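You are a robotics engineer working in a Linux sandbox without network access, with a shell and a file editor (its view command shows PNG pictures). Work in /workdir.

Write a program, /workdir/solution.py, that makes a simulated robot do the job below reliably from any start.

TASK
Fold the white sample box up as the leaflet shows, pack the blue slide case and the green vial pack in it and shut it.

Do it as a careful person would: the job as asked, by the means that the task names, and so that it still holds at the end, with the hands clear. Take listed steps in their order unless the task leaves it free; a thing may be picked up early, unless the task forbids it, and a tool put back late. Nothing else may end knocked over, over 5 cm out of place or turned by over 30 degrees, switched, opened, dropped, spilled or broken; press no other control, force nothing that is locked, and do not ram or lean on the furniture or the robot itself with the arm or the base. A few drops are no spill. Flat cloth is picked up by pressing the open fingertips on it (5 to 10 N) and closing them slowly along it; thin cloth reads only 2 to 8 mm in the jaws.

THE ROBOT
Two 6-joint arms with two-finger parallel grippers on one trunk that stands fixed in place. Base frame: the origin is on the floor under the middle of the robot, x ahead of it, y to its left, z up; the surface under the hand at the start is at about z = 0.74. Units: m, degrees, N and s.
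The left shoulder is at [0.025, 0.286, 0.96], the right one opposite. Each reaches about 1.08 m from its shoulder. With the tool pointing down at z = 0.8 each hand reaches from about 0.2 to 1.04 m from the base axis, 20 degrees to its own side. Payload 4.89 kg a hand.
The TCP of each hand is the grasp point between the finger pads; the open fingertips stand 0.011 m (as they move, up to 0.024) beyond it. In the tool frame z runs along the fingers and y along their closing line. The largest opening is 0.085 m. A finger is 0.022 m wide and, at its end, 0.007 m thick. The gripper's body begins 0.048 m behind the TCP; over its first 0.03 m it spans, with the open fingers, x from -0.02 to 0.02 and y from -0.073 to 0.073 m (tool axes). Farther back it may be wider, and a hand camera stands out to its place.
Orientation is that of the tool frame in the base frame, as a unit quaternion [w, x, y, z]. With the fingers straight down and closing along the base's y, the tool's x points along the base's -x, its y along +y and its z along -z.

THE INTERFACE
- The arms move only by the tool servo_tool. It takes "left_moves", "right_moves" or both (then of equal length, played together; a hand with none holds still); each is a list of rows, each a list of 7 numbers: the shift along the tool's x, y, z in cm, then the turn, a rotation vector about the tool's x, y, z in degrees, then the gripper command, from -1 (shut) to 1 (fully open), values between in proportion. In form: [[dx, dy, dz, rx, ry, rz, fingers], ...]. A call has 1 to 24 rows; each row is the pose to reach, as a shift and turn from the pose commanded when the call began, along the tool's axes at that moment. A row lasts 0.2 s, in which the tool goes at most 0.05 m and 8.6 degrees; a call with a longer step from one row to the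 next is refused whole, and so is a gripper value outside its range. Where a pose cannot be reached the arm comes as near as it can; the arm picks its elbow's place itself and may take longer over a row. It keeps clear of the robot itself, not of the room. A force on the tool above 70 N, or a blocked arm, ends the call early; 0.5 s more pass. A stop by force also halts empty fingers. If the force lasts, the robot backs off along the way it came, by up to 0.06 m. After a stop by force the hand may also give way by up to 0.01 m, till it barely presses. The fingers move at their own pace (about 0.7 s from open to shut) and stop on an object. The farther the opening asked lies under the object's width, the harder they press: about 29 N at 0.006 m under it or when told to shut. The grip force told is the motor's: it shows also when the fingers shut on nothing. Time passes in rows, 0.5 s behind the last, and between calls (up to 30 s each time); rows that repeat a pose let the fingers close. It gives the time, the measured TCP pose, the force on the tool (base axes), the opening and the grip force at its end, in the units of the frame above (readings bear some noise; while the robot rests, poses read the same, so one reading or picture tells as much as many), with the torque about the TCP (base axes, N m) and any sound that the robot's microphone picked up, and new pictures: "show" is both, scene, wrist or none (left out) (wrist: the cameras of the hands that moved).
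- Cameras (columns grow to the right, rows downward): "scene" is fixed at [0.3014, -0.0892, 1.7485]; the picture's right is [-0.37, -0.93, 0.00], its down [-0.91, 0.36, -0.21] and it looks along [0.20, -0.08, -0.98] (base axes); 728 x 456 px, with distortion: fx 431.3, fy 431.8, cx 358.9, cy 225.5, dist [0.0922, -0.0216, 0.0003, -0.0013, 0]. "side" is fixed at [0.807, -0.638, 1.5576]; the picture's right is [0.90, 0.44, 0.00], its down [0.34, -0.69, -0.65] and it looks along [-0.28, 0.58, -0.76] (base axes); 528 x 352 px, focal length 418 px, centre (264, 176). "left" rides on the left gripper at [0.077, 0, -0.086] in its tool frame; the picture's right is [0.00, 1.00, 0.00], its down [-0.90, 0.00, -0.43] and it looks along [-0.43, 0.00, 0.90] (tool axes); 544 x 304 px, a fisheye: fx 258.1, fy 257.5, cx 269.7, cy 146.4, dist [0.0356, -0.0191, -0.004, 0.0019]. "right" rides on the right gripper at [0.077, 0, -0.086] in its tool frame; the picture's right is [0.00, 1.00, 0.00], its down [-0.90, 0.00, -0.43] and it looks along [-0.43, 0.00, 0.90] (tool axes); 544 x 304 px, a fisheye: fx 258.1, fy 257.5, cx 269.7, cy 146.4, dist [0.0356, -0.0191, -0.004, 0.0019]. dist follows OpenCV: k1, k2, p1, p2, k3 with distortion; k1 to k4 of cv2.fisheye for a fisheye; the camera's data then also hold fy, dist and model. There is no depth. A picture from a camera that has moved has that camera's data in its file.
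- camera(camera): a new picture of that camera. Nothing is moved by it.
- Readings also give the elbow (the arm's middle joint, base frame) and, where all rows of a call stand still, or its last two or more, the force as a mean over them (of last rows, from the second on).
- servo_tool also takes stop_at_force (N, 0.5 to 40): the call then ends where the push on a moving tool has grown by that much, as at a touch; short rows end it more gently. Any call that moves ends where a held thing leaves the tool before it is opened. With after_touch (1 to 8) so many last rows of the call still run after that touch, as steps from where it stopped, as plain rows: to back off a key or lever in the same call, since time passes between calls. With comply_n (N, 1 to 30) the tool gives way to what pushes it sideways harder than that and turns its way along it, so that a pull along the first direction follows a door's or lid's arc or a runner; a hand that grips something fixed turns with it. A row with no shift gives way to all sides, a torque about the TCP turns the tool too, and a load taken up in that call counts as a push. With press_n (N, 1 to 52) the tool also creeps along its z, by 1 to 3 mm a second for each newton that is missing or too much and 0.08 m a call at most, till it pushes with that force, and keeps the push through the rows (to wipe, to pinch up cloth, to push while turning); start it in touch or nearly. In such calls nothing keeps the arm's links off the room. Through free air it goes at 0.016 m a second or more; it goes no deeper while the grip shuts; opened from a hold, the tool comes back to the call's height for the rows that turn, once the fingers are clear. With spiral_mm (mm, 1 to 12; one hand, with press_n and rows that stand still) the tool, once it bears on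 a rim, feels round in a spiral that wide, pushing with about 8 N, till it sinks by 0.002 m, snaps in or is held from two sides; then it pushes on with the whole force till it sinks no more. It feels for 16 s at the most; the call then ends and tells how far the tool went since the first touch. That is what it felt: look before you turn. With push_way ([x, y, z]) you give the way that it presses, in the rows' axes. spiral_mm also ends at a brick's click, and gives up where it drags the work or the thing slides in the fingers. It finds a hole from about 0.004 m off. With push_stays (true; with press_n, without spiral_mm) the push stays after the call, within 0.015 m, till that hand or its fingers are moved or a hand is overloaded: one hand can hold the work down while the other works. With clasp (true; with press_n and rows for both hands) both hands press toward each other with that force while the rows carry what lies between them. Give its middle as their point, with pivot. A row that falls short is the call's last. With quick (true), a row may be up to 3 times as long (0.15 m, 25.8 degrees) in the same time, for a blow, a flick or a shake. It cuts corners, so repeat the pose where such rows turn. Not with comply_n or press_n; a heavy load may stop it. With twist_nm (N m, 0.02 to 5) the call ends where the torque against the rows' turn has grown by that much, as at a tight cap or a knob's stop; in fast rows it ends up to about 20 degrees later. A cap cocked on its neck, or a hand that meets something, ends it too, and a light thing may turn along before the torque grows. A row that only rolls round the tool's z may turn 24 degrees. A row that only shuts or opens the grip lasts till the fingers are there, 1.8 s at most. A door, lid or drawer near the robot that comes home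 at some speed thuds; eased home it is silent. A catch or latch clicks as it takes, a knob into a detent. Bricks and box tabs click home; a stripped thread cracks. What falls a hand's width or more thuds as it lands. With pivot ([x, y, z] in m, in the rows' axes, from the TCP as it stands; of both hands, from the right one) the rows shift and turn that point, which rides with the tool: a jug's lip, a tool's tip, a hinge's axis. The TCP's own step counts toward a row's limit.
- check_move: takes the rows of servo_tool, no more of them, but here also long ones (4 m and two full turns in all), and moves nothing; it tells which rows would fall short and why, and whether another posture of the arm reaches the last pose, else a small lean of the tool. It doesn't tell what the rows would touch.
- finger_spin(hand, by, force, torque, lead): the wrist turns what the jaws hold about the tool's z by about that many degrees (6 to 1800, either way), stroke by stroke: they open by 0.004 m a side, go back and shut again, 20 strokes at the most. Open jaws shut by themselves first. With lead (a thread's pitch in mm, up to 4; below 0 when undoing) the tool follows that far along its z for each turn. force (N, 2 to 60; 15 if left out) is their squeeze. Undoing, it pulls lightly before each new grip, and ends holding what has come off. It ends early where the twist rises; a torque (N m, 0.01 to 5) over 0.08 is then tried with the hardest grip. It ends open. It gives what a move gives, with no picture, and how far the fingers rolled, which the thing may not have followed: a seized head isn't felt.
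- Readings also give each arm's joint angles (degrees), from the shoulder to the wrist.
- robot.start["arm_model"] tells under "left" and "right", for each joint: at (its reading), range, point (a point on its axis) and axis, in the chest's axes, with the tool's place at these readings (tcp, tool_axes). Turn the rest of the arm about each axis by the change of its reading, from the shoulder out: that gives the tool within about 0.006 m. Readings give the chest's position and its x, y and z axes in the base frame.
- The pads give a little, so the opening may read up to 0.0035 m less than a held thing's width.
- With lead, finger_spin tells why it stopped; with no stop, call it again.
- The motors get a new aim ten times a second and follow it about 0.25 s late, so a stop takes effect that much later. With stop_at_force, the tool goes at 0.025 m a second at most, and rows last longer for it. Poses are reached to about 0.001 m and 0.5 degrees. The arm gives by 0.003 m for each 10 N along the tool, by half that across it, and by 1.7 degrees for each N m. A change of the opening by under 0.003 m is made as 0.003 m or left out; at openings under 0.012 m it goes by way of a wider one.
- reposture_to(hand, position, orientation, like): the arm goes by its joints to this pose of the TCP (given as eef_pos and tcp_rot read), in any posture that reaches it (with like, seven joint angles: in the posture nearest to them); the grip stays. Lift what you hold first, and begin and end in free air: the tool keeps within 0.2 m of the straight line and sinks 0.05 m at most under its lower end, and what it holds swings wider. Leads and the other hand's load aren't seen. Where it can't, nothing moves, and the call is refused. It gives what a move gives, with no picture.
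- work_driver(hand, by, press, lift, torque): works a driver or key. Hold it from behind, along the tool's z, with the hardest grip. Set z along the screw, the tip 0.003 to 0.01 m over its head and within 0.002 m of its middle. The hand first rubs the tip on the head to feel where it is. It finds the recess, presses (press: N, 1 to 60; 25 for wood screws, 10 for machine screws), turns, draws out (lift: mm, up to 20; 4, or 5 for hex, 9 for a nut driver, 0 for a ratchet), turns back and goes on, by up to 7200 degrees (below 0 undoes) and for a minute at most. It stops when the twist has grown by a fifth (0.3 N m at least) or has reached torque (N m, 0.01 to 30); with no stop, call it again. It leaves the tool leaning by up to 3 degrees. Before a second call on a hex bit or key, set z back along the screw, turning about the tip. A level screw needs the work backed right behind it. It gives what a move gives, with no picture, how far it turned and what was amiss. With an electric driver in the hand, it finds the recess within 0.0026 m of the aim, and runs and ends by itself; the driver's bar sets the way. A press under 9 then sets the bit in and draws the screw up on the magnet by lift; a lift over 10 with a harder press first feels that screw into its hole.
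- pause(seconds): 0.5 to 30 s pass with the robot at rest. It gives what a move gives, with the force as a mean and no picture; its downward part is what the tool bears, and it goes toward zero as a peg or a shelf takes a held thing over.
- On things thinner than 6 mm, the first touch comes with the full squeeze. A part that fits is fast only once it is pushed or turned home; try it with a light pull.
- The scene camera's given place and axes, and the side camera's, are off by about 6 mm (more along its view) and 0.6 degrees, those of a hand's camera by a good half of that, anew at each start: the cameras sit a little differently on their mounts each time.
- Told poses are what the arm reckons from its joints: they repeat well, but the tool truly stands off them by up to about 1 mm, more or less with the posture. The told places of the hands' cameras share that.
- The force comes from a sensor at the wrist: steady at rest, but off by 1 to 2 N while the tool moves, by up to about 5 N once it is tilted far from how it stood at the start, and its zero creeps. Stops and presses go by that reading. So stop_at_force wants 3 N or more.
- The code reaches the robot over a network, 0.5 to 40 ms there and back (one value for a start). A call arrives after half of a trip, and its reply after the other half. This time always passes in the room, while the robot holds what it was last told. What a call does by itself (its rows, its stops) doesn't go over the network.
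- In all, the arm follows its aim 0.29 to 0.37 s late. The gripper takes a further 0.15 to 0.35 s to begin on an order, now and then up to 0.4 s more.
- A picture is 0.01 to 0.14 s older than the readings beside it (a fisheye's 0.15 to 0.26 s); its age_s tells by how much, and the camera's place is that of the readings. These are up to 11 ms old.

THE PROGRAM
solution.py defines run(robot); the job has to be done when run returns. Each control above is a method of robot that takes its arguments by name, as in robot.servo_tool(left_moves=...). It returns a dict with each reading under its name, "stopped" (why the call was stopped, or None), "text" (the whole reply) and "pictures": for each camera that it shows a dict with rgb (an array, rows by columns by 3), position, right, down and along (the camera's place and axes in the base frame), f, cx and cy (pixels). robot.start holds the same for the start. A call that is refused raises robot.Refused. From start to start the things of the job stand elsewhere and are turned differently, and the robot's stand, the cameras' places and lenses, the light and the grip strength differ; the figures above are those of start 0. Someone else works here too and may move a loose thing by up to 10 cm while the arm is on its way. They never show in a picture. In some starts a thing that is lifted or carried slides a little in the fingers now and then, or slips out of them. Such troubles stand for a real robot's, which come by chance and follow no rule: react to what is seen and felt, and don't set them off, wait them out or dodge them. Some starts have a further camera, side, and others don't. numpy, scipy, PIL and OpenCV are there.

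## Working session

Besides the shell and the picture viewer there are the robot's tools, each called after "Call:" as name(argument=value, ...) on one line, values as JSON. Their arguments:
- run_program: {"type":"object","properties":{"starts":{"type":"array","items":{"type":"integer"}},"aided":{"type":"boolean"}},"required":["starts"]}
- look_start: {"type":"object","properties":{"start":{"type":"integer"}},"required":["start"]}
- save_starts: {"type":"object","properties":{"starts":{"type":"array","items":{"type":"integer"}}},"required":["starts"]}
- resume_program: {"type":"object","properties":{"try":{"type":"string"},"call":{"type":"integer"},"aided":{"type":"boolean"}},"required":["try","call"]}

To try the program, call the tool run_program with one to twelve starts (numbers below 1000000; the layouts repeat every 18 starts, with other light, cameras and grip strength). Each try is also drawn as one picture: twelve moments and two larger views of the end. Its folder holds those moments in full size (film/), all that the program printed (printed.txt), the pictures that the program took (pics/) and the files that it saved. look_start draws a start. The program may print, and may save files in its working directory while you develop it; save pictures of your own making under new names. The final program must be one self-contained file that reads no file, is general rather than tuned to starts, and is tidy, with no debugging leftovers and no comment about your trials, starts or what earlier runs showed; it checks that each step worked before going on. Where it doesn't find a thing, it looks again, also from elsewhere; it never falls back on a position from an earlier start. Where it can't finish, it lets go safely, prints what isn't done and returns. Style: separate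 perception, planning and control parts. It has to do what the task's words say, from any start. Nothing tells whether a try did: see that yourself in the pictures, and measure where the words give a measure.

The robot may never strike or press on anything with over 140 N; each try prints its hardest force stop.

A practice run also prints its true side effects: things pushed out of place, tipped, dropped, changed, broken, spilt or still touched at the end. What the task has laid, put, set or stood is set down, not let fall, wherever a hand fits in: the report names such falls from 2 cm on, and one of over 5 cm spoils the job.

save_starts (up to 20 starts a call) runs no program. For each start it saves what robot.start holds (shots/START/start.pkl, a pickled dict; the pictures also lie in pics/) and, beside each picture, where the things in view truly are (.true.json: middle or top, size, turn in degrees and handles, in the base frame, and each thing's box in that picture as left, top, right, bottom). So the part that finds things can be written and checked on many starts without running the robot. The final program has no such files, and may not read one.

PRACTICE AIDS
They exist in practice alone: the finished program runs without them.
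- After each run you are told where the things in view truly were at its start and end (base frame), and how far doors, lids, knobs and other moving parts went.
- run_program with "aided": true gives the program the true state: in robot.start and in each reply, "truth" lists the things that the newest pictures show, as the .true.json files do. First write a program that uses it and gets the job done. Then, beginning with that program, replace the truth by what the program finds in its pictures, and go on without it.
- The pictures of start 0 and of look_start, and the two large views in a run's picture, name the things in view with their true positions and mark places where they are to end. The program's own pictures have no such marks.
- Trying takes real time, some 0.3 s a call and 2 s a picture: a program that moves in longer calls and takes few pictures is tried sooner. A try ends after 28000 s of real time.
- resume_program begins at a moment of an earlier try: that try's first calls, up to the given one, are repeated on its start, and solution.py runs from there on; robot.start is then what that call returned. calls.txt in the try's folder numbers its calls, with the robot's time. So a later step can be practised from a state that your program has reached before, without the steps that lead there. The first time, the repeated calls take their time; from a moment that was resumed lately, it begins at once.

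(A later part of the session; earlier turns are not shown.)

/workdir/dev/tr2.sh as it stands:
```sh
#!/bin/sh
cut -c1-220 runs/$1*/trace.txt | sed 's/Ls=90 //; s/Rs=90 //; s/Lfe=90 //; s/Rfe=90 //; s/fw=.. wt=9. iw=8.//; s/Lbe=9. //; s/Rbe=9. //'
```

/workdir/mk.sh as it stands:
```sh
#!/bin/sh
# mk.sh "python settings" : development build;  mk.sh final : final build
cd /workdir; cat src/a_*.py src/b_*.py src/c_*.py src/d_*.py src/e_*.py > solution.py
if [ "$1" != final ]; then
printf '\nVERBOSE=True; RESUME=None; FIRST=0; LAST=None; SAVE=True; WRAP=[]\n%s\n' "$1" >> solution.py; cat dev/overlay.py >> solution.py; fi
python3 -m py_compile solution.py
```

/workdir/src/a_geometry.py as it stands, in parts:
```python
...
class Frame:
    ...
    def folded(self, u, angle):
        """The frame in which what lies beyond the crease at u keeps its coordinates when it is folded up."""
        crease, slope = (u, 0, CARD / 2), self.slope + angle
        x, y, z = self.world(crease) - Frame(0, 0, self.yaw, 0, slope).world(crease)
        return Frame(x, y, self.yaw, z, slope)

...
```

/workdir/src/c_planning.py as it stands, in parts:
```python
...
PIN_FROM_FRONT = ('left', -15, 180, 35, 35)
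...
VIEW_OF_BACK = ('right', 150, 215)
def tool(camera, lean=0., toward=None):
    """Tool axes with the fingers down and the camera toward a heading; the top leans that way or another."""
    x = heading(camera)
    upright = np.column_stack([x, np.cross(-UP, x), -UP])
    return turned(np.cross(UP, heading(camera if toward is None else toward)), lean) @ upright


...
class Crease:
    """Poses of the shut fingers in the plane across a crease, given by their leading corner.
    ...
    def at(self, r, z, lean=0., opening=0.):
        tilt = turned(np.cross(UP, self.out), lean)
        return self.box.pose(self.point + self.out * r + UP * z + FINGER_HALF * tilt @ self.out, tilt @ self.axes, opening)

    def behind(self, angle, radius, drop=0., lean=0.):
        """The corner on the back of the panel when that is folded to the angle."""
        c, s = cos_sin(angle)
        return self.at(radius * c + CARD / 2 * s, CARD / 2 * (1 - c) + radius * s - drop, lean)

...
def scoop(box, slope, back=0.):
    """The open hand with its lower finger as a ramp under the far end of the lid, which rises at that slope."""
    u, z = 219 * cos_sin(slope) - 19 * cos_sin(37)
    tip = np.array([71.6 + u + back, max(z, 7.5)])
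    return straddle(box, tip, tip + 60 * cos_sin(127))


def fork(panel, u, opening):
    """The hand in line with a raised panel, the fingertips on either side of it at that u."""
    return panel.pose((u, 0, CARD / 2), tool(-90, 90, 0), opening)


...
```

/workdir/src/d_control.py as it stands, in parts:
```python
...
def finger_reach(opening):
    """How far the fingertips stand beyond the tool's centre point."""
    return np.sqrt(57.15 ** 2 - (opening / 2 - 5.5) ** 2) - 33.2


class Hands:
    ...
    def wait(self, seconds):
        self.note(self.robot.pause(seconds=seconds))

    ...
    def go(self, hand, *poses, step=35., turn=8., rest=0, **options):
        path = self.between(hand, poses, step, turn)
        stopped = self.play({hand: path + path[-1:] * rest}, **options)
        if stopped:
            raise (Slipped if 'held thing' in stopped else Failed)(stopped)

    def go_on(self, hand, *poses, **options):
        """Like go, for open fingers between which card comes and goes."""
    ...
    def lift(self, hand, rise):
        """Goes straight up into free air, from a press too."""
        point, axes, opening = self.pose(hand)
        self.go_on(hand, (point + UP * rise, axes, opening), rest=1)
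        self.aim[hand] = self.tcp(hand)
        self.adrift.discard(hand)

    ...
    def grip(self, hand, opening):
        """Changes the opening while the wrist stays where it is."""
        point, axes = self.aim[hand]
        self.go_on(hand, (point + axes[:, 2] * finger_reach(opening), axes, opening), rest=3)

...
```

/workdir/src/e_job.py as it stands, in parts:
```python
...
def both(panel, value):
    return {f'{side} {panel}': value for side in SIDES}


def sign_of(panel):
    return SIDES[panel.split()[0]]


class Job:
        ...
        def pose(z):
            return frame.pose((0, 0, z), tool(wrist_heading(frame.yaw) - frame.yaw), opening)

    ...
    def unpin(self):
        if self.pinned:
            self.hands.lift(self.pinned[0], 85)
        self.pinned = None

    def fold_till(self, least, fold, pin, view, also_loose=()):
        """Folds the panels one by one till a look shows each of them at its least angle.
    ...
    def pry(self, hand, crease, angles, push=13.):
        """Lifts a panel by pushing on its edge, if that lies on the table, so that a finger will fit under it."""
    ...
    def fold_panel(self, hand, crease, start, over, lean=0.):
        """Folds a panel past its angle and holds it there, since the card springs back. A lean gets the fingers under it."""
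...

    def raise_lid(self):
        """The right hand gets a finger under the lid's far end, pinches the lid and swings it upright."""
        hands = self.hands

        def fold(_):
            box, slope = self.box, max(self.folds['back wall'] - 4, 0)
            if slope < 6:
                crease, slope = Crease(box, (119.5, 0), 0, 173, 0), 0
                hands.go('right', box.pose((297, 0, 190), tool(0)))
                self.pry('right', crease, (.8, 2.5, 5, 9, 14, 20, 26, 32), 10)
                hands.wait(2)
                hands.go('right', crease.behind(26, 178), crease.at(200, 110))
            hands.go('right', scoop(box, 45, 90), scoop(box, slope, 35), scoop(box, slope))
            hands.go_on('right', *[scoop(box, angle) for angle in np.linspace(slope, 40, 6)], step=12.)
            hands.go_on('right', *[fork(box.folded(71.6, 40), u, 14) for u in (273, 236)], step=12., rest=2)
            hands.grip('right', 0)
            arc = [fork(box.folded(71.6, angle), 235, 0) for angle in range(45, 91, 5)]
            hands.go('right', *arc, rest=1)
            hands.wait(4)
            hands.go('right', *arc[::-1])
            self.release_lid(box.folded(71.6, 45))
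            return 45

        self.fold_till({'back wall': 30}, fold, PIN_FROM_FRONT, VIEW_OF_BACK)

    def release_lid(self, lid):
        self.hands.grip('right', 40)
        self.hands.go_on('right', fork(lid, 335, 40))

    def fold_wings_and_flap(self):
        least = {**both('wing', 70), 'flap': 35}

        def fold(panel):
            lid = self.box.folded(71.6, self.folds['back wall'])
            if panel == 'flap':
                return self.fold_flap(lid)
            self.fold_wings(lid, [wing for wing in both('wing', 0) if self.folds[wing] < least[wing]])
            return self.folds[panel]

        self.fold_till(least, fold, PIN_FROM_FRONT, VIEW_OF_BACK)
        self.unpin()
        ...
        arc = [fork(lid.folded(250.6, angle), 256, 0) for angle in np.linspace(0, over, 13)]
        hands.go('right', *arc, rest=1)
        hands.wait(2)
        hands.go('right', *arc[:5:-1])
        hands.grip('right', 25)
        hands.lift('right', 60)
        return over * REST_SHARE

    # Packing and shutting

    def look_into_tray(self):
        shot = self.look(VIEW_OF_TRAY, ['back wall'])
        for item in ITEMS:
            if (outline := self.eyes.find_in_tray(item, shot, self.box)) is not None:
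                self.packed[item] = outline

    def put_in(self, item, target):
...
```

```bash
cd /workdir; dev/tr2.sh 056
```

```text
== 6 raise the back wall and the lid
c1 343s r [151.0, 34.5, 215.0] F[0.1, -0.4, -0.1] w0 
  box right share 0.90 err [-0.8, -0.3],-0.2 at 543,7,-90 bw 1/0.0
c3 345s l [-14.9, 0.5, 13.6] F[0.2, -1.1, -0.5] w0 
c4 347s l [-14.8, 0.5, 9.2] F[0.8, -0.8, 0.6] w0  STOP stopped in row 7 (left hand): the force on the tool changed 
c5 349s l [-14.9, 0.4, 8.9] F[0.8, -9.0, 34.6] w0 
c6 351s r [150.0, 33.9, 214.7] F[0.5, 0.1, -0.3] w0 
  box right share 0.92 err [-0.9, -0.4],-0.1 at 543,7,-90 bw 1/0.1
c8 355s r [296.7, -1.9, 189.2] F[-0.3, -0.5, -0.8] w0 
c9 357s r [311.4, 1.2, 4.2] F[-0.2, -0.5, -0.3] w0 
c10 359s r [311.2, 0.5, 0.5] F[-0.2, -0.1, -0.4] w0  STOP stopped in row 7 (right hand): the force on the tool changed
c11 361s r [304.7, 0.9, 0.3] F[1.5, -0.7, 1.5] w0 
c12 362s r [303.8, 0.6, 0.4] F[5.4, 1.6, 0.6] w0 
c13 363s r [303.8, 0.6, 0.5] F[12.4, 0.3, 1.0] w0 
c14 364s r [303.8, 0.3, 1.6] F[8.9, 1.0, -1.1] w0 
c15 366s r [303.2, 0.5, 7.2] F[12.0, 0.7, -0.5] w0 
c16 367s r [303.2, 0.3, 14.6] F[7.8, 1.6, -0.5] w0  bw=2 lid=3
c17 368s r [301.5, 0.0, 26.6] F[9.8, 0.4, 0.3] w0  bw=3 lid=5
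c18 369s r [298.9, 0.2, 41.3] F[9.3, -0.6, 0.8] w0  bw=4 lid=9
c19 370s r [294.1, 0.0, 58.5] F[11.6, -0.5, 2.3] w0  bw=4 lid=14 flap=4
c20 371s r [287.2, -0.1, 75.6] F[9.3, 0.8, 2.2] w0  bw=4 lid=20 flap=5
c21 372s r [278.2, -0.1, 91.5] F[6.9, 0.2, 2.4] w0  lid=29 flap=5
c23 376s r [331.5, -0.0, 109.4] F[-0.2, -0.6, -0.5] w0  lid=7
c24 381s r [257.6, -0.5, 31.9] F[-2.7, 2.0, 0.2] w61  lid=7
c25 382s r [257.4, -0.4, 32.1] F[-2.5, 2.2, 0.3] w61  lid=7
c26 382s r [255.5, -0.6, 42.7] F[-3.0, 2.3, 0.1] w61  lid=10
c27 384s r [249.0, -0.6, 72.9] F[-2.6, 2.3, 0.1] w61  bw=3 lid=16
c28 385s r [238.9, -0.7, 101.7] F[-2.0, 3.1, -0.3] w61  bw=8 lid=20
c29 386s r [224.4, -0.8, 129.4] F[-2.7, 2.8, -0.2] w61  bw=12 lid=25
c30 388s r [207.0, -1.1, 153.6] F[-2.4, 2.2, -0.4] w61  bw=18 lid=28
c31 390s r [226.1, -0.6, 130.9] F[-2.1, 2.8, -0.1] w14  bw=17 lid=28
c32 391s r [198.3, -1.1, 107.4] F[-1.6, 2.5, 0.1] w14  bw=14 lid=32
c33 393s r [199.1, -0.9, 107.7] F[-0.0, 2.1, 0.8] w4  bw=18 lid=30 flap=-8
c34 396s r [73.1, -1.1, 168.0] F[2.3, 2.5, 2.1] w4  bw=68 lid=30 flap=-7
c36 404s r [189.8, -0.3, 119.8] F[5.0, -0.2, 6.3] w4  bw=25 lid=27 flap=-7
c37 407s r [192.5, 0.0, 123.0] F[-2.6, 1.9, 0.0] w40  bw=31 lid=12
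c38 409s r [258.7, -1.1, 187.9] F[-2.7, 1.9, 0.5] w40  bw=31 lid=12
c39 411s r [150.7, 33.8, 215.8] F[-0.0, 0.1, 0.1] w0  bw=31 lid=12
  box right share 0.78 err [-1.4, -0.4],0.0 at 545,9,-90 bw 41/31.2
== 7 fold the lid's wings and flap in
c41 413s r [150.9, 33.9, 215.9] F[0.1, -0.2, -0.6] w0  bw=31 lid=12
  box right share 0.88 err [-0.7, -0.1],0.0 at 545,8,-90 Lw -1/0.0 Rw -6/0.0 flap 1/-1.3
c43 417s r [199.0, -0.7, 112.7] F[-2.6, 2.4, 0.9] w70  bw=31 lid=12
c44 420s r [193.5, -0.8, 107.3] F[-0.6, 3.9, 0.4] w3  bw=38 lid=5 flap=-2
c45 422s l [-12.9, -1.8, 78.9] F[0.1, -0.4, -1.0] w0  bw=33 lid=7
c46 425s l [103.1, 0.1, 172.8] F[0.3, -1.1, -1.2] w0  bw=33 lid=7
c47 427s l [189.7, 141.3, 73.7] F[1.2, 0.2, 0.6] w0 wt=93 iw=86 bw=32 lid=7
c48 433s l [164.9, 62.1, 102.0] F[-2.2, -0.8, 1.6] w0  bw=31 lid=10 Lw=150
c50 441s l [126.4, 115.6, 145.7] F[0.8, -0.9, -1.2] w0  bw=30 lid=9 Lw=89
c51 444s l [188.3, -142.0, 74.5] F[0.0, -1.3, -1.3] w0  bw=30 lid=9 Lw=89
c52 450s l [165.2, -61.3, 101.4] F[-2.1, -1.7, 1.9] w0  bw=30 lid=10 Lw=89 Rw=151
c54 459s l [125.7, -116.1, 146.3] F[1.0, -1.1, -0.8] w0  bw=30 lid=9 Lw=89 Rw=89
c55 463s l [-39.9, 0.8, 170.1] F[0.8, -0.3, -0.2] w0  bw=30 lid=9 Lw=89 Rw=89
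c56 465s r [193.9, -0.6, 108.1] F[-2.8, 2.3, 0.7] w40  bw=31 lid=12 Lw=89 Rw=89
c57 467s r [270.6, -0.1, 174.3] F[-2.1, 2.2, 0.3] w40  bw=31 lid=12 Lw=89 Rw=89
c58 469s r [150.8, 34.1, 215.4] F[0.3, -0.3, 0.0] w0  bw=31 lid=12 Lw=89 Rw=89
  box right share 0.92 err [-0.2, 0.1],-0.1 at 546,12,-90 Lw 96/88.7 Rw 94/89.0 flap 0/-0.4
c60 472s l [-15.0, 0.3, 13.6] F[0.7, -0.5, -0.6] w0  bw=31 lid=12 Lw=89 Rw=89
c61 474s l [-14.9, 0.4, 9.3] F[1.2, -0.6, 0.4] w0  bw=31 lid=12 Lw=89 Rw=89 STOP stopped in row 7 (left hand): the force on the tool changed 
c62 476s l [-15.2, 0.0, 8.9] F[-0.3, -8.7, 34.9] w0  bw=31 lid=12 Lw=89 Rw=89
c63 477s r [150.7, 33.5, 216.2] F[0.6, -0.3, -0.7] w0  bw=31 lid=12 Lw=89 Rw=89
  box right share 0.86 err [-0.8, 0.1],-0.2 at 546,13,-90 Lw 96/88.7 Rw 94/89.0 flap -6/-0.4
c65 481s r [218.7, 0.0, 130.2] F[-2.5, 2.9, 1.2] w70  bw=31 lid=12 Lw=89 Rw=89
c66 483s r [212.5, 0.1, 124.4] F[-2.5, 2.7, 0.4] w3  bw=32 lid=12 Lw=89 Rw=89 flap=-3
c67 487s r [203.0, 0.3, 123.8] F[2.6, -1.4, 1.9] w3  bw=27 lid=19 Lw=89 Rw=89 flap=87
c69 492s r [206.7, 0.5, 125.4] F[2.0, 1.2, 2.0] w3  bw=24 lid=23 Lw=89 Rw=89 flap=40
c70 494s r [206.4, 0.5, 124.7] F[-0.8, -0.4, -0.3] w25  bw=28 lid=13 Lw=89 Rw=89 flap=41
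c71 495s r [206.5, 0.0, 183.9] F[-0.5, -0.6, -0.7] w25  bw=29 lid=13 Lw=89 Rw=89 flap=41
c72 497s r [150.2, 35.3, 214.8] F[0.4, -0.3, -0.4] w0  bw=29 lid=13 Lw=89 Rw=89 flap=41
  box right share 0.80 err [-0.5, 0.1],-0.3 at 547,12,-90 Lw 98/88.7 Rw 95/89.0 flap 39/40.7
c74 499s l [-14.0, -0.7, 79.7] F[0.7, -0.6, -0.5] w0  bw=29 lid=13 Lw=89 Rw=89 flap=41
```

```bash
cd /workdir && python3 - <<'EOF'
p='src/e_job.py'; s=open(p).read()
a=s.index('    def raise_lid'); b=s.index('    # Packing and shutting')
s=s[:a]+'''    def raise_lid(self):
        """The right hand gets a finger under the lid's far end, pinches it, draws the lid taut and swings it upright."""
        hands = self.hands

        def fold(_):
            box, slope = self.box, self.folds['back wall'] - 4
            if slope < 6:
                crease, slope = Crease(box, (119.5, 0), 0, 173, 0), 0
                hands.go('right', box.pose((297, 0, 190), tool(0)))
                self.pry('right', crease, (.8, 2.5, 5, 9, 14, 20, 26, 33), 10)
                hands.wait(2)
                hands.go('right', crease.behind(27, 178), crease.at(200, 110))
            hands.go('right', scoop(box, 45, 90), scoop(box, slope, 35), scoop(box, slope))
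            hands.go_on('right', *[scoop(box, angle) for angle in np.linspace(slope, 40, 6)], step=12.)
            hands.go_on('right', fork(box.folded(71.6, 40), 264, 14), step=12., rest=2)
            hands.grip('right', 0)
            arc = [fork(box.folded(71.6, angle), 270, 0) for angle in range(40, 97, 4)]
            hands.go('right', *arc, rest=1)
            hands.wait(4)
            hands.go('right', *arc[:1:-1])
            self.release_lid(box.folded(71.6, 48))
            return 45

        self.fold_till({'back wall': 35}, fold, PIN_FROM_FRONT, VIEW_OF_BACK)

    def pinch_lid(self, lid, u):
        self.hands.go('right', fork(lid, 335, 70), fork(lid, u + finger_reach(0) - finger_reach(70), 70))
        self.hands.grip('right', 0)

    def release_lid(self, lid):
        self.hands.grip('right', 40)
        self.hands.go_on('right', fork(lid, 335, 40))

    def fold_wings_and_flap(self):
        least = {**both('wing', 70), 'flap': 30}

        def fold(panel):
            lid = self.box.folded(71.6, self.folds['back wall'])
            if panel == 'flap':
                return self.fold_flap(lid)
            self.fold_wings(lid, [wing for wing in both('wing', 0) if self.folds[wing] < least[wing]])
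            return self.folds[panel]

        self.fold_till(least, fold, PIN_FROM_FRONT, VIEW_OF_BACK)
        self.unpin()

    def fold_wings(self, lid, wings):
        """The right hand holds the lid by its far end while the left one folds the wings."""
        hands = self.hands
        self.pinch_lid(lid, 232)
        self.unpin()
        hands.go('left', lid.pose((208, 0, 110), tool(-90)))
        for wing in wings:
            crease = Crease(lid, (208, sign_of(wing) * 77.1), sign_of(wing) * 90, 40, -90)
            hands.go('left', crease.at(55, 75, 20), crease.at(55, -15, 35))
            self.folds[wing] = self.fold_panel('left', crease, -10, 158, 35)
        hands.go('left', self.box.pose((-40, 0, 170), tool(-90, 35, 180)), self.box.pose((-40, 0, 170), tool(180, 35)))
        self.release_lid(lid)

    def fold_flap(self, lid):
        """The right hand pinches the flap and turns it about its crease."""
        hands = self.hands
        self.pinch_lid(lid, 258)
        arc = [fork(lid.folded(252.6, angle), 258, 0) for angle in range(0, 97, 8)]
        hands.go('right', *arc, rest=1)
        hands.wait(2)
        hands.go('right', *arc[:7:-1])
        hands.grip('right', 25)
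        hands.lift('right', 60)
        return 50

'''+s[b:]
open(p,'w').write(s)
EOF
./mk.sh "FIRST=6; RESUME='051_start30'; ATTEMPTS=1
$(cat dev/t_once.txt)"
```

```text
(no output)
```

Call:
resume_program(try="051_start30", call=164, aided=true)

```text
start 30: the program ran to its end; ended at 634 s after 136 calls; force stops 0; side effects: none; picture: runs/057_start30/film.png
truly, at the start (base frame, m): white sample box middle [0.444, -0.048, 0.741], turned -132.0 degrees; blue slide case middle [0.358, 0.222, 0.749], turned 143.0 degrees; white sample box inside top [0.445, -0.049, 0.743], turned -132.0 degrees; green vial pack middle [0.394, -0.34, 0.749], turned -83.0 degrees; white sample box right lid wing middle [0.52, -0.246, 0.741], turned to 0.0 degrees (shut 90.0, open 0.0); white sample box lid flap middle [0.645, -0.231, 0.741], turned to 0.0 degrees (shut 90.0, open 0.0); white sample box right back ear middle [0.443, -0.19, 0.741], turned to 0.0 degrees (shut 90.0, open 0.0); white sample box lid middle [0.581, -0.173, 0.741], turned to 0.0 degrees (shut 90.0, open 0.0); white sample box left side middle [0.515, 0.03, 0.741], turned to -0.0 degrees (shut 90.0, open 0.0); white sample box left front ear middle [0.443, 0.096, 0.741], turned to -0.0 degrees (shut 90.0, open 0.0); white sample box left back ear middle [0.585, -0.034, 0.741], turned to 0.0 degrees (shut 90.0, open 0.0); box leaflet middle [0.905, 0.016, 0.873], turned -101.0 degrees; white sample box back wall middle [0.515, -0.113, 0.741], turned to -0.0 degrees (shut 90.0, open 0.0); white sample box right side middle [0.373, -0.126, 0.741], turned to -0.0 degrees (shut 90.0, open 0.0); white sample box left lid wing middle [0.648, -0.105, 0.741], turned to 0.0 degrees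 (shut 90.0, open 0.0); white sample box front wall middle [0.373, 0.016, 0.741], turned to -0.0 degrees (shut 90.0, open 0.0)
truly, at the end (base frame, m): white sample box middle [0.546, 0.014, 0.741], turned -180.0 degrees; blue slide case middle [0.51, 0.016, 0.752], turned 89.0 degrees; white sample box inside top [0.546, 0.012, 0.743], turned -180.0 degrees; green vial pack middle [0.573, 0.015, 0.752], turned -90.0 degrees
truly, parts that move: white sample box right lid wing turns from 90 (shut) to 0 (open) degrees: 0 at the start, 0 to 149.9 on the way, 87.8 at the end; white sample box lid flap turns from 90 (shut) to 0 (open) degrees: 0 at the start, -7 to 103.1 on the way, 86.3 at the end; white sample box right back ear turns from 90 (shut) to 0 (open) degrees: 0 at the start, 0 to 95 on the way, 89.4 at the end; white sample box lid turns from 90 (shut) to 0 (open) degrees: 0 at the start, 0 to 93.3 on the way, 93.3 at the end; white sample box left side turns from 90 (shut) to 0 (open) degrees: -0 at the start, -0 to 89.8 on the way, 89.5 at the end; white sample box left front ear turns from 90 (shut) to 0 (open) degrees: -0 at the start, -0 to -0 on the way, -0 at the end; white sample box left back ear turns from 90 (shut) to 0 (open) degrees: 0 at the start, 0 to 94.5 on the way, 89.4 at the end; white sample box back wall turns from 90 (shut) to 0 (open) degrees: -0 at the start, -0 to 90.7 on the way, 87.4 at the end
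407s c38 == 6 Ls=90 Rs=90 Lbe=94 Rbe=95 fw=89 wt=93 iw=86 bw=41 lid=9 box[1, 0],-0
495s c72 == 7 bw=38 lid=14 Lw=88 Rw=87 flap=51 box[0, -1],0
577s c109 == 8 Rfe=90 box[0, 0],0
634s c136 == 9  box[-2, -1],0
634s c136 DONE  box[-2, -1],0
```

```bash
cd /workdir; dev/tr2.sh 057 | sed -n '14,200p' | sed 's/Lw=8. Rw=8.//'
```

```text
c13 362s r [304.1, 0.1, 1.6] F[10.0, -0.0, -0.9] w0 
c14 364s r [303.9, 0.3, 7.0] F[7.6, 1.6, -0.5] w0 
c15 365s r [303.4, 0.0, 14.2] F[9.1, 0.2, -0.4] w0  bw=2 lid=2
c16 366s r [301.8, 0.0, 26.5] F[9.8, 0.2, -0.2] w0  bw=2 lid=6
c17 367s r [299.1, 0.3, 41.5] F[11.7, -1.4, 1.1] w0  bw=3 lid=10
c18 368s r [294.5, 0.4, 59.0] F[12.1, 0.3, 2.2] w0  bw=4 lid=14 flap=4
c19 369s r [287.8, 0.6, 75.8] F[9.2, -1.2, 2.4] w0  bw=4 lid=20 flap=4
c20 370s r [276.9, 0.6, 94.0] F[7.2, -0.1, 2.5] w0  lid=31 flap=4
c22 374s r [329.7, 0.5, 109.9] F[-0.2, -0.4, -0.5] w0  lid=8
c23 379s r [256.4, 0.3, 31.4] F[-2.3, 2.9, 0.4] w61  lid=8
c24 380s r [256.1, -0.3, 31.4] F[-2.0, 2.8, 0.6] w61  lid=8
c25 380s r [253.9, 0.1, 42.5] F[-2.7, 2.4, 0.1] w61  lid=10
c26 382s r [247.5, 0.2, 72.6] F[-2.0, 2.1, 0.3] w61  bw=3 lid=16
c27 383s r [237.3, 0.5, 101.2] F[-2.3, 2.3, 0.0] w61  bw=7 lid=21
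c28 384s r [222.7, 0.6, 128.2] F[-2.2, 2.5, 0.0] w61  bw=11 lid=26
c29 386s r [204.8, 0.4, 153.0] F[-2.4, 2.7, -0.6] w61  bw=17 lid=30
c30 388s r [218.0, 0.6, 125.3] F[-2.1, 2.9, 0.2] w14  bw=15 lid=31
c31 390s r [218.4, 0.8, 124.9] F[-2.4, 2.1, 0.5] w3  bw=18 lid=30 flap=-7
c32 394s r [49.7, 1.4, 197.9] F[2.1, -3.1, -11.2] w3  bw=86 lid=13 flap=-4
c34 401s r [201.6, 1.1, 149.7] F[-8.2, 2.3, -6.8] w3  bw=44 lid=6 flap=-2
c35 404s r [202.7, 1.1, 151.0] F[-2.4, 1.7, 0.6] w40  bw=41 lid=9
c36 405s r [246.3, 0.8, 197.1] F[-2.3, 1.9, -0.1] w40  bw=41 lid=9
c37 407s r [148.6, 36.3, 214.4] F[0.2, -0.1, -0.2] w0  bw=41 lid=9
  box right share 0.78 err [-0.5, -0.0],0.2 at 546,7,-90 bw 49/41.4
== 7 fold the lid's wings and flap in
c39 410s r [150.2, 35.0, 215.1] F[0.0, -0.1, -0.2] w0  bw=41 lid=9
  box right share 0.85 err [-0.9, -0.2],0.1 at 545,7,-90 Lw -12/0.0 Rw -5/0.0 flap 0/-1.3
c41 413s r [183.6, -0.6, 128.0] F[-1.5, 1.8, 0.8] w70  bw=41 lid=9
c42 416s r [178.4, 0.1, 121.3] F[-0.3, 1.6, 0.5] w3  bw=45 lid=5 flap=-2
c43 417s l [-13.8, -1.7, 78.5] F[0.3, -0.6, -1.1] w0  bw=41 lid=7
c44 420s l [80.2, 0.1, 176.5] F[1.0, -1.3, -0.9] w0  bw=40 lid=7
c45 423s l [179.6, 140.5, 89.2] F[1.2, -0.5, 0.6] w0 wt=93 iw=86 bw=40 lid=8
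c46 428s l [151.4, 62.5, 113.4] F[-1.5, 2.6, 0.2] w0  bw=38 lid=10 Lw=149
c48 437s l [107.0, 115.9, 152.5] F[1.2, -1.1, -1.2] w0  bw=38 lid=9 Lw=88
c49 440s l [178.5, -142.7, 89.0] F[-0.7, -1.3, -1.9] w0  bw=38 lid=9 Lw=88
c50 446s l [151.5, -61.7, 113.9] F[-2.3, -1.7, 1.7] w0  bw=38 lid=10 Lw=88 Rw=148
c52 454s l [106.2, -116.8, 153.2] F[1.1, -1.1, -1.5] w0  bw=38 lid=9 
c53 459s l [-40.0, 0.6, 170.5] F[0.4, -1.0, -0.6] w0  bw=38 lid=9 
c54 461s r [178.7, 0.2, 122.5] F[-2.4, 2.3, 0.1] w40  bw=39 lid=11 
c55 462s r [245.8, 0.6, 198.6] F[-2.4, 2.2, 0.3] w40  bw=39 lid=11 
c56 464s r [149.8, 35.0, 214.2] F[0.2, -0.3, -0.7] w0  bw=39 lid=11 
  box right share 0.89 err [0.3, 0.0],0.1 at 546,11,-90 Lw 94/87.9 Rw 93/87.4 flap 0/-0.5
c58 468s l [-14.7, 0.2, 13.8] F[0.4, -0.4, -0.5] w0  bw=39 lid=11 
c59 470s l [-14.9, 0.3, 9.4] F[0.7, -0.1, 0.4] w0  bw=39 lid=11  STOP stopped in row 7 (left hand): the force on the tool changed 
c60 472s l [-15.0, 0.3, 8.6] F[-0.1, -8.4, 34.4] w0  bw=39 lid=11 
c61 473s r [149.9, 34.1, 214.4] F[0.5, 0.1, 0.3] w0  bw=39 lid=11 
  box right share 0.81 err [-0.9, -0.4],0.2 at 546,13,-90 Lw 96/87.9 Rw 92/87.4 flap -5/-0.4
c63 476s r [200.5, -0.4, 147.1] F[-2.4, 2.0, 0.4] w70  bw=39 lid=11 
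c64 479s r [194.9, -0.3, 140.8] F[-2.4, 4.3, 0.2] w3  bw=40 lid=11  flap=-3
c65 482s r [187.1, -0.8, 140.1] F[0.7, -2.0, 0.6] w3  bw=39 lid=13  flap=92
c67 487s r [189.2, -0.4, 142.1] F[-0.2, 0.7, -1.1] w3  bw=38 lid=15  flap=60
c68 489s r [189.1, -0.3, 141.9] F[0.3, -1.5, -0.8] w25  bw=38 lid=14  flap=51
c69 490s r [189.2, -0.9, 202.3] F[0.6, -1.7, -0.7] w25  bw=38 lid=14  flap=51
c70 492s r [150.0, 35.4, 214.6] F[0.5, -0.3, -0.1] w0  bw=38 lid=14  flap=51
  box right share 0.79 err [-0.4, 0.7],-0.1 at 548,12,-90 Lw 95/87.9 Rw 91/87.4 flap 54/50.8
c72 495s l [-13.6, -1.5, 79.7] F[0.1, -1.2, -1.1] w0  bw=38 lid=14  flap=51
== 8 pack the slide case and the vial pack
c73 499s l [-9.7, 34.6, 190.4] F[-0.0, 0.2, 0.8] w0  bw=38 lid=14  flap=51
  box left share 0.81 err [0.0, 0.4],-0.2 at 548,12,-90 bw 49/38.0
  tray blue None
  tray green None
c75 504s l [-507.5, -150.1, 249.2] F[0.1, 0.3, -0.2] w0 r [533.4, -143.1, 249.3] F[-0.7, -0.4, -0.7] w0 Rw=87 flap=51
  blue scene at 358,223,0,142 true [358.0, 222.0, 0.0] 143.0 tilt 0
c77 507s l [-210.4, -191.0, 199.4] F[-0.4, 0.7, -0.3] w65  bw=38 lid=14 Rw=87 flap=51
c78 509s l [-210.3, -190.4, 74.7] F[-0.2, -0.7, 0.4] w65  bw=38 lid=14  flap=51
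  blue left at 358,222,0,142 true [358.0, 222.0, 0.0] 143.0 tilt 0
c80 510s l [-209.5, -190.5, 57.7] F[0.0, -0.2, 0.1] w65  bw=38 lid=14  flap=51
c81 514s l [-209.5, -190.1, 8.9] F[-0.1, -0.2, -0.3] w65  bw=38 lid=14  flap=51
c82 516s l [-209.5, -190.2, 3.1] F[0.0, -0.5, -0.1] w39  bw=38 lid=14  flap=51
c83 519s l [-140.4, -127.5, 29.9] F[-0.1, -0.3, -0.3] w39  bw=38 lid=14  flap=51
  blue left at 422,149,23,89 true [421.0, 154.0, 27.0] 89.0 tilt 0
c85 522s l [-1.0, -34.1, 68.5] F[-0.5, -0.3, -0.1] w39  bw=38 lid=14  flap=51
c86 525s l [-1.1, -33.7, 15.5] F[-0.2, -0.0, 0.0] w39  bw=38 lid=14  flap=51
c87 527s l [-1.1, -34.0, 5.8] F[-1.2, -0.7, 4.7] w39  bw=38 lid=14  flap=51
c88 530s l [-1.1, -33.9, 7.5] F[-0.3, 0.2, 0.4] w45  bw=38 lid=14  flap=51
c89 531s l [-1.1, -34.3, 84.9] F[0.4, 0.3, -0.4] w45  bw=38 lid=14  flap=51
c90 535s l [-10.2, 35.6, 190.1] F[0.3, -0.5, 0.2] w0  bw=38 lid=14  flap=51
  box left share 0.77 err [-0.3, -0.1],0.1 at 547,12,-90 bw 49/38.0
  tray blue [-42. -48.] [ 36. -12.]
  tray green None
c92 540s l [-507.3, -149.0, 250.4] F[0.5, -0.2, -0.2] w0 r [533.0, -144.7, 249.4] F[-0.2, -0.6, -0.6] w0 Rw=87 flap=51
  green scene at 393,-341,0,97 true [394.0, -340.0, 0.0] 97.0 tilt 0
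c94 543s r [353.9, -152.4, 200.0] F[-0.3, -0.3, -0.4] w76 bw=38 lid=14  flap=51
c95 545s r [353.8, -152.5, 74.5] F[-0.1, -0.5, -0.2] w76 iw=86 bw=38 lid=14  flap=51
  green right at 394,-341,0,97 true [394.0, -340.0, 0.0] 97.0 tilt 0
c97 546s r [353.4, -151.5, 57.9] F[-0.2, -0.3, -0.5] w76 wt=93 iw=86 bw=38 lid=14  flap=51
c98 549s r [353.6, -151.2, 10.5] F[-0.5, -0.5, -0.1] w76 wt=93 iw=86 bw=38 lid=14  flap=51
c99 552s r [353.6, -151.3, 2.7] F[-0.5, -0.6, -0.2] w50 wt=93 iw=86 bw=38 lid=14  flap=51
c100 556s r [0.7, -170.4, 29.5] F[0.0, -0.5, -1.1] w50  bw=38 lid=14  flap=51
  green right at 377,11,26,90 true [377.0, 13.0, 27.0] 90.0 tilt 0
c102 558s r [0.9, 26.2, 67.6] F[-0.4, -0.6, -0.9] w50  bw=38 lid=14 
c103 561s r [1.1, 26.3, 14.2] F[-0.7, -0.5, -0.7] w50  bw=38 lid=14 
c104 564s r [0.7, 26.3, 5.4] F[-0.2, -0.3, 0.6] w50  bw=38 lid=14  STOP stopped in row 10 (right hand): the force on the tool change
c105 566s r [0.7, 26.3, 7.8] F[-0.2, -0.5, -0.2] w57  bw=38 lid=13 
c106 567s r [0.7, 25.7, 87.8] F[-0.2, -0.4, -1.1] w57  bw=38 lid=13 
c107 572s r [532.1, -146.1, 249.4] F[-0.7, -0.4, -0.6] w0 lid=13 Rw=87 flap=51
c108 577s l [-9.5, 34.7, 189.6] F[-0.2, 0.4, 0.6] w0  bw=38 lid=13  flap=51
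  box left share 0.77 err [0.4, 0.5],-0.1 at 548,11,-90 bw 49/38.0
  tray blue [-42. -52.] [ 36. -16.]
  tray green [-48.  -0.] [44. 46.]
== 9 shut the lid
c110 579s l [-9.9, 34.9, 189.8] F[-0.2, 0.4, 0.7] w0  bw=38 lid=13  flap=51
  box left share 0.77 err [-0.4, -0.0],-0.0 at 547,12,-90 bw 46/38.0 lid 3/13.4
c112 584s l [-80.7, -1.4, 38.5] F[-0.2, -0.5, -0.4] w85  bw=38 lid=13 
c113 588s r [301.5, 0.5, 95.1] F[-2.5, 2.9, 0.8] w62  bw=38 lid=13 Rw=87 flap=51
c114 590s r [196.6, -0.4, 70.1] F[-2.4, 3.0, 0.6] w62  bw=38 lid=13  flap=51
c115 591s r [167.6, 0.1, 65.1] F[-2.6, 3.0, 0.4] w62  bw=45 lid=15  flap=51
c116 592s r [132.2, -0.3, 73.4] F[-2.2, 3.0, 0.5] w62  bw=61 lid=16  flap=51
c117 594s r [89.3, 0.0, 78.3] F[-1.9, 2.8, 0.1] w62  bw=81 lid=19  flap=51
c118 596s r [69.3, -0.3, 74.9] F[-2.2, 3.1, 1.2] w62  bw=90 lid=21 
c119 597s r [59.3, 0.4, 69.3] F[-1.2, 2.8, 2.2] w62  bw=91 lid=34 
c120 598s r [54.5, -0.1, 63.7] F[-0.0, 3.1, 1.4] w67  bw=91 lid=44  flap=51
c121 599s r [50.8, 0.5, 58.2] F[-1.6, 2.9, 2.9] w67  bw=91 lid=54  flap=51
c122 600s r [48.7, 0.5, 52.6] F[-1.3, 2.6, 2.4] w67  bw=91 lid=64  flap=51
c123 602s l [-112.4, -1.2, 72.3] F[0.1, -0.3, -0.5] w0  bw=91 lid=65  flap=51
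c124 606s l [-70.8, -1.2, 55.0] F[-3.5, 0.6, 0.2] w0  bw=91 lid=62  flap=100
c125 607s r [48.5, 0.3, 48.4] F[1.5, 1.9, 6.8] w72  bw=91 lid=68  flap=103
c126 608s r [46.5, 0.2, 45.0] F[1.3, 1.8, 5.2] w68  bw=91 lid=76  flap=102
c127 611s l [-38.9, -0.7, 74.7] F[-0.2, 0.2, 1.6] w0  bw=90 lid=79  flap=96
c128 614s l [-39.2, -0.7, 50.0] F[-0.1, 0.3, 1.7] w0 Lbe=89 Rbe=89  bw=87 lid=93  flap=86
c130 619s r [62.5, 0.0, 59.7] F[-1.8, 2.0, 0.0] w82 Lbe=89 Rbe=89  bw=87 lid=93  flap=86
c131 620s r [117.4, -0.0, 104.6] F[-2.0, 1.9, -0.1] w82 Lbe=89  bw=87 lid=93  flap=86
c132 622s l [-38.9, -0.7, 110.0] F[-0.4, -0.2, 0.0] w0 Lbe=89 Rbe=89  bw=87 lid=93  flap=86
c133 627s l [-508.0, -146.4, 252.1] F[-0.5, -0.6, -0.3] w0 Lbe=89 Rbe=89  bw=87 lid=93  flap=86
c134 630s r [70.4, 35.5, 169.7] F[0.7, 0.2, -0.8] w0 Lbe=89 Rbe=89  bw=87 lid=93  flap=86
c136 634s l [-507.6, -148.3, 250.2] F[-0.3, 0.4, -0.3] w0 r [532.2, -145.7, 250.2] F[0.0, -0.1, -0.5] w0 
```

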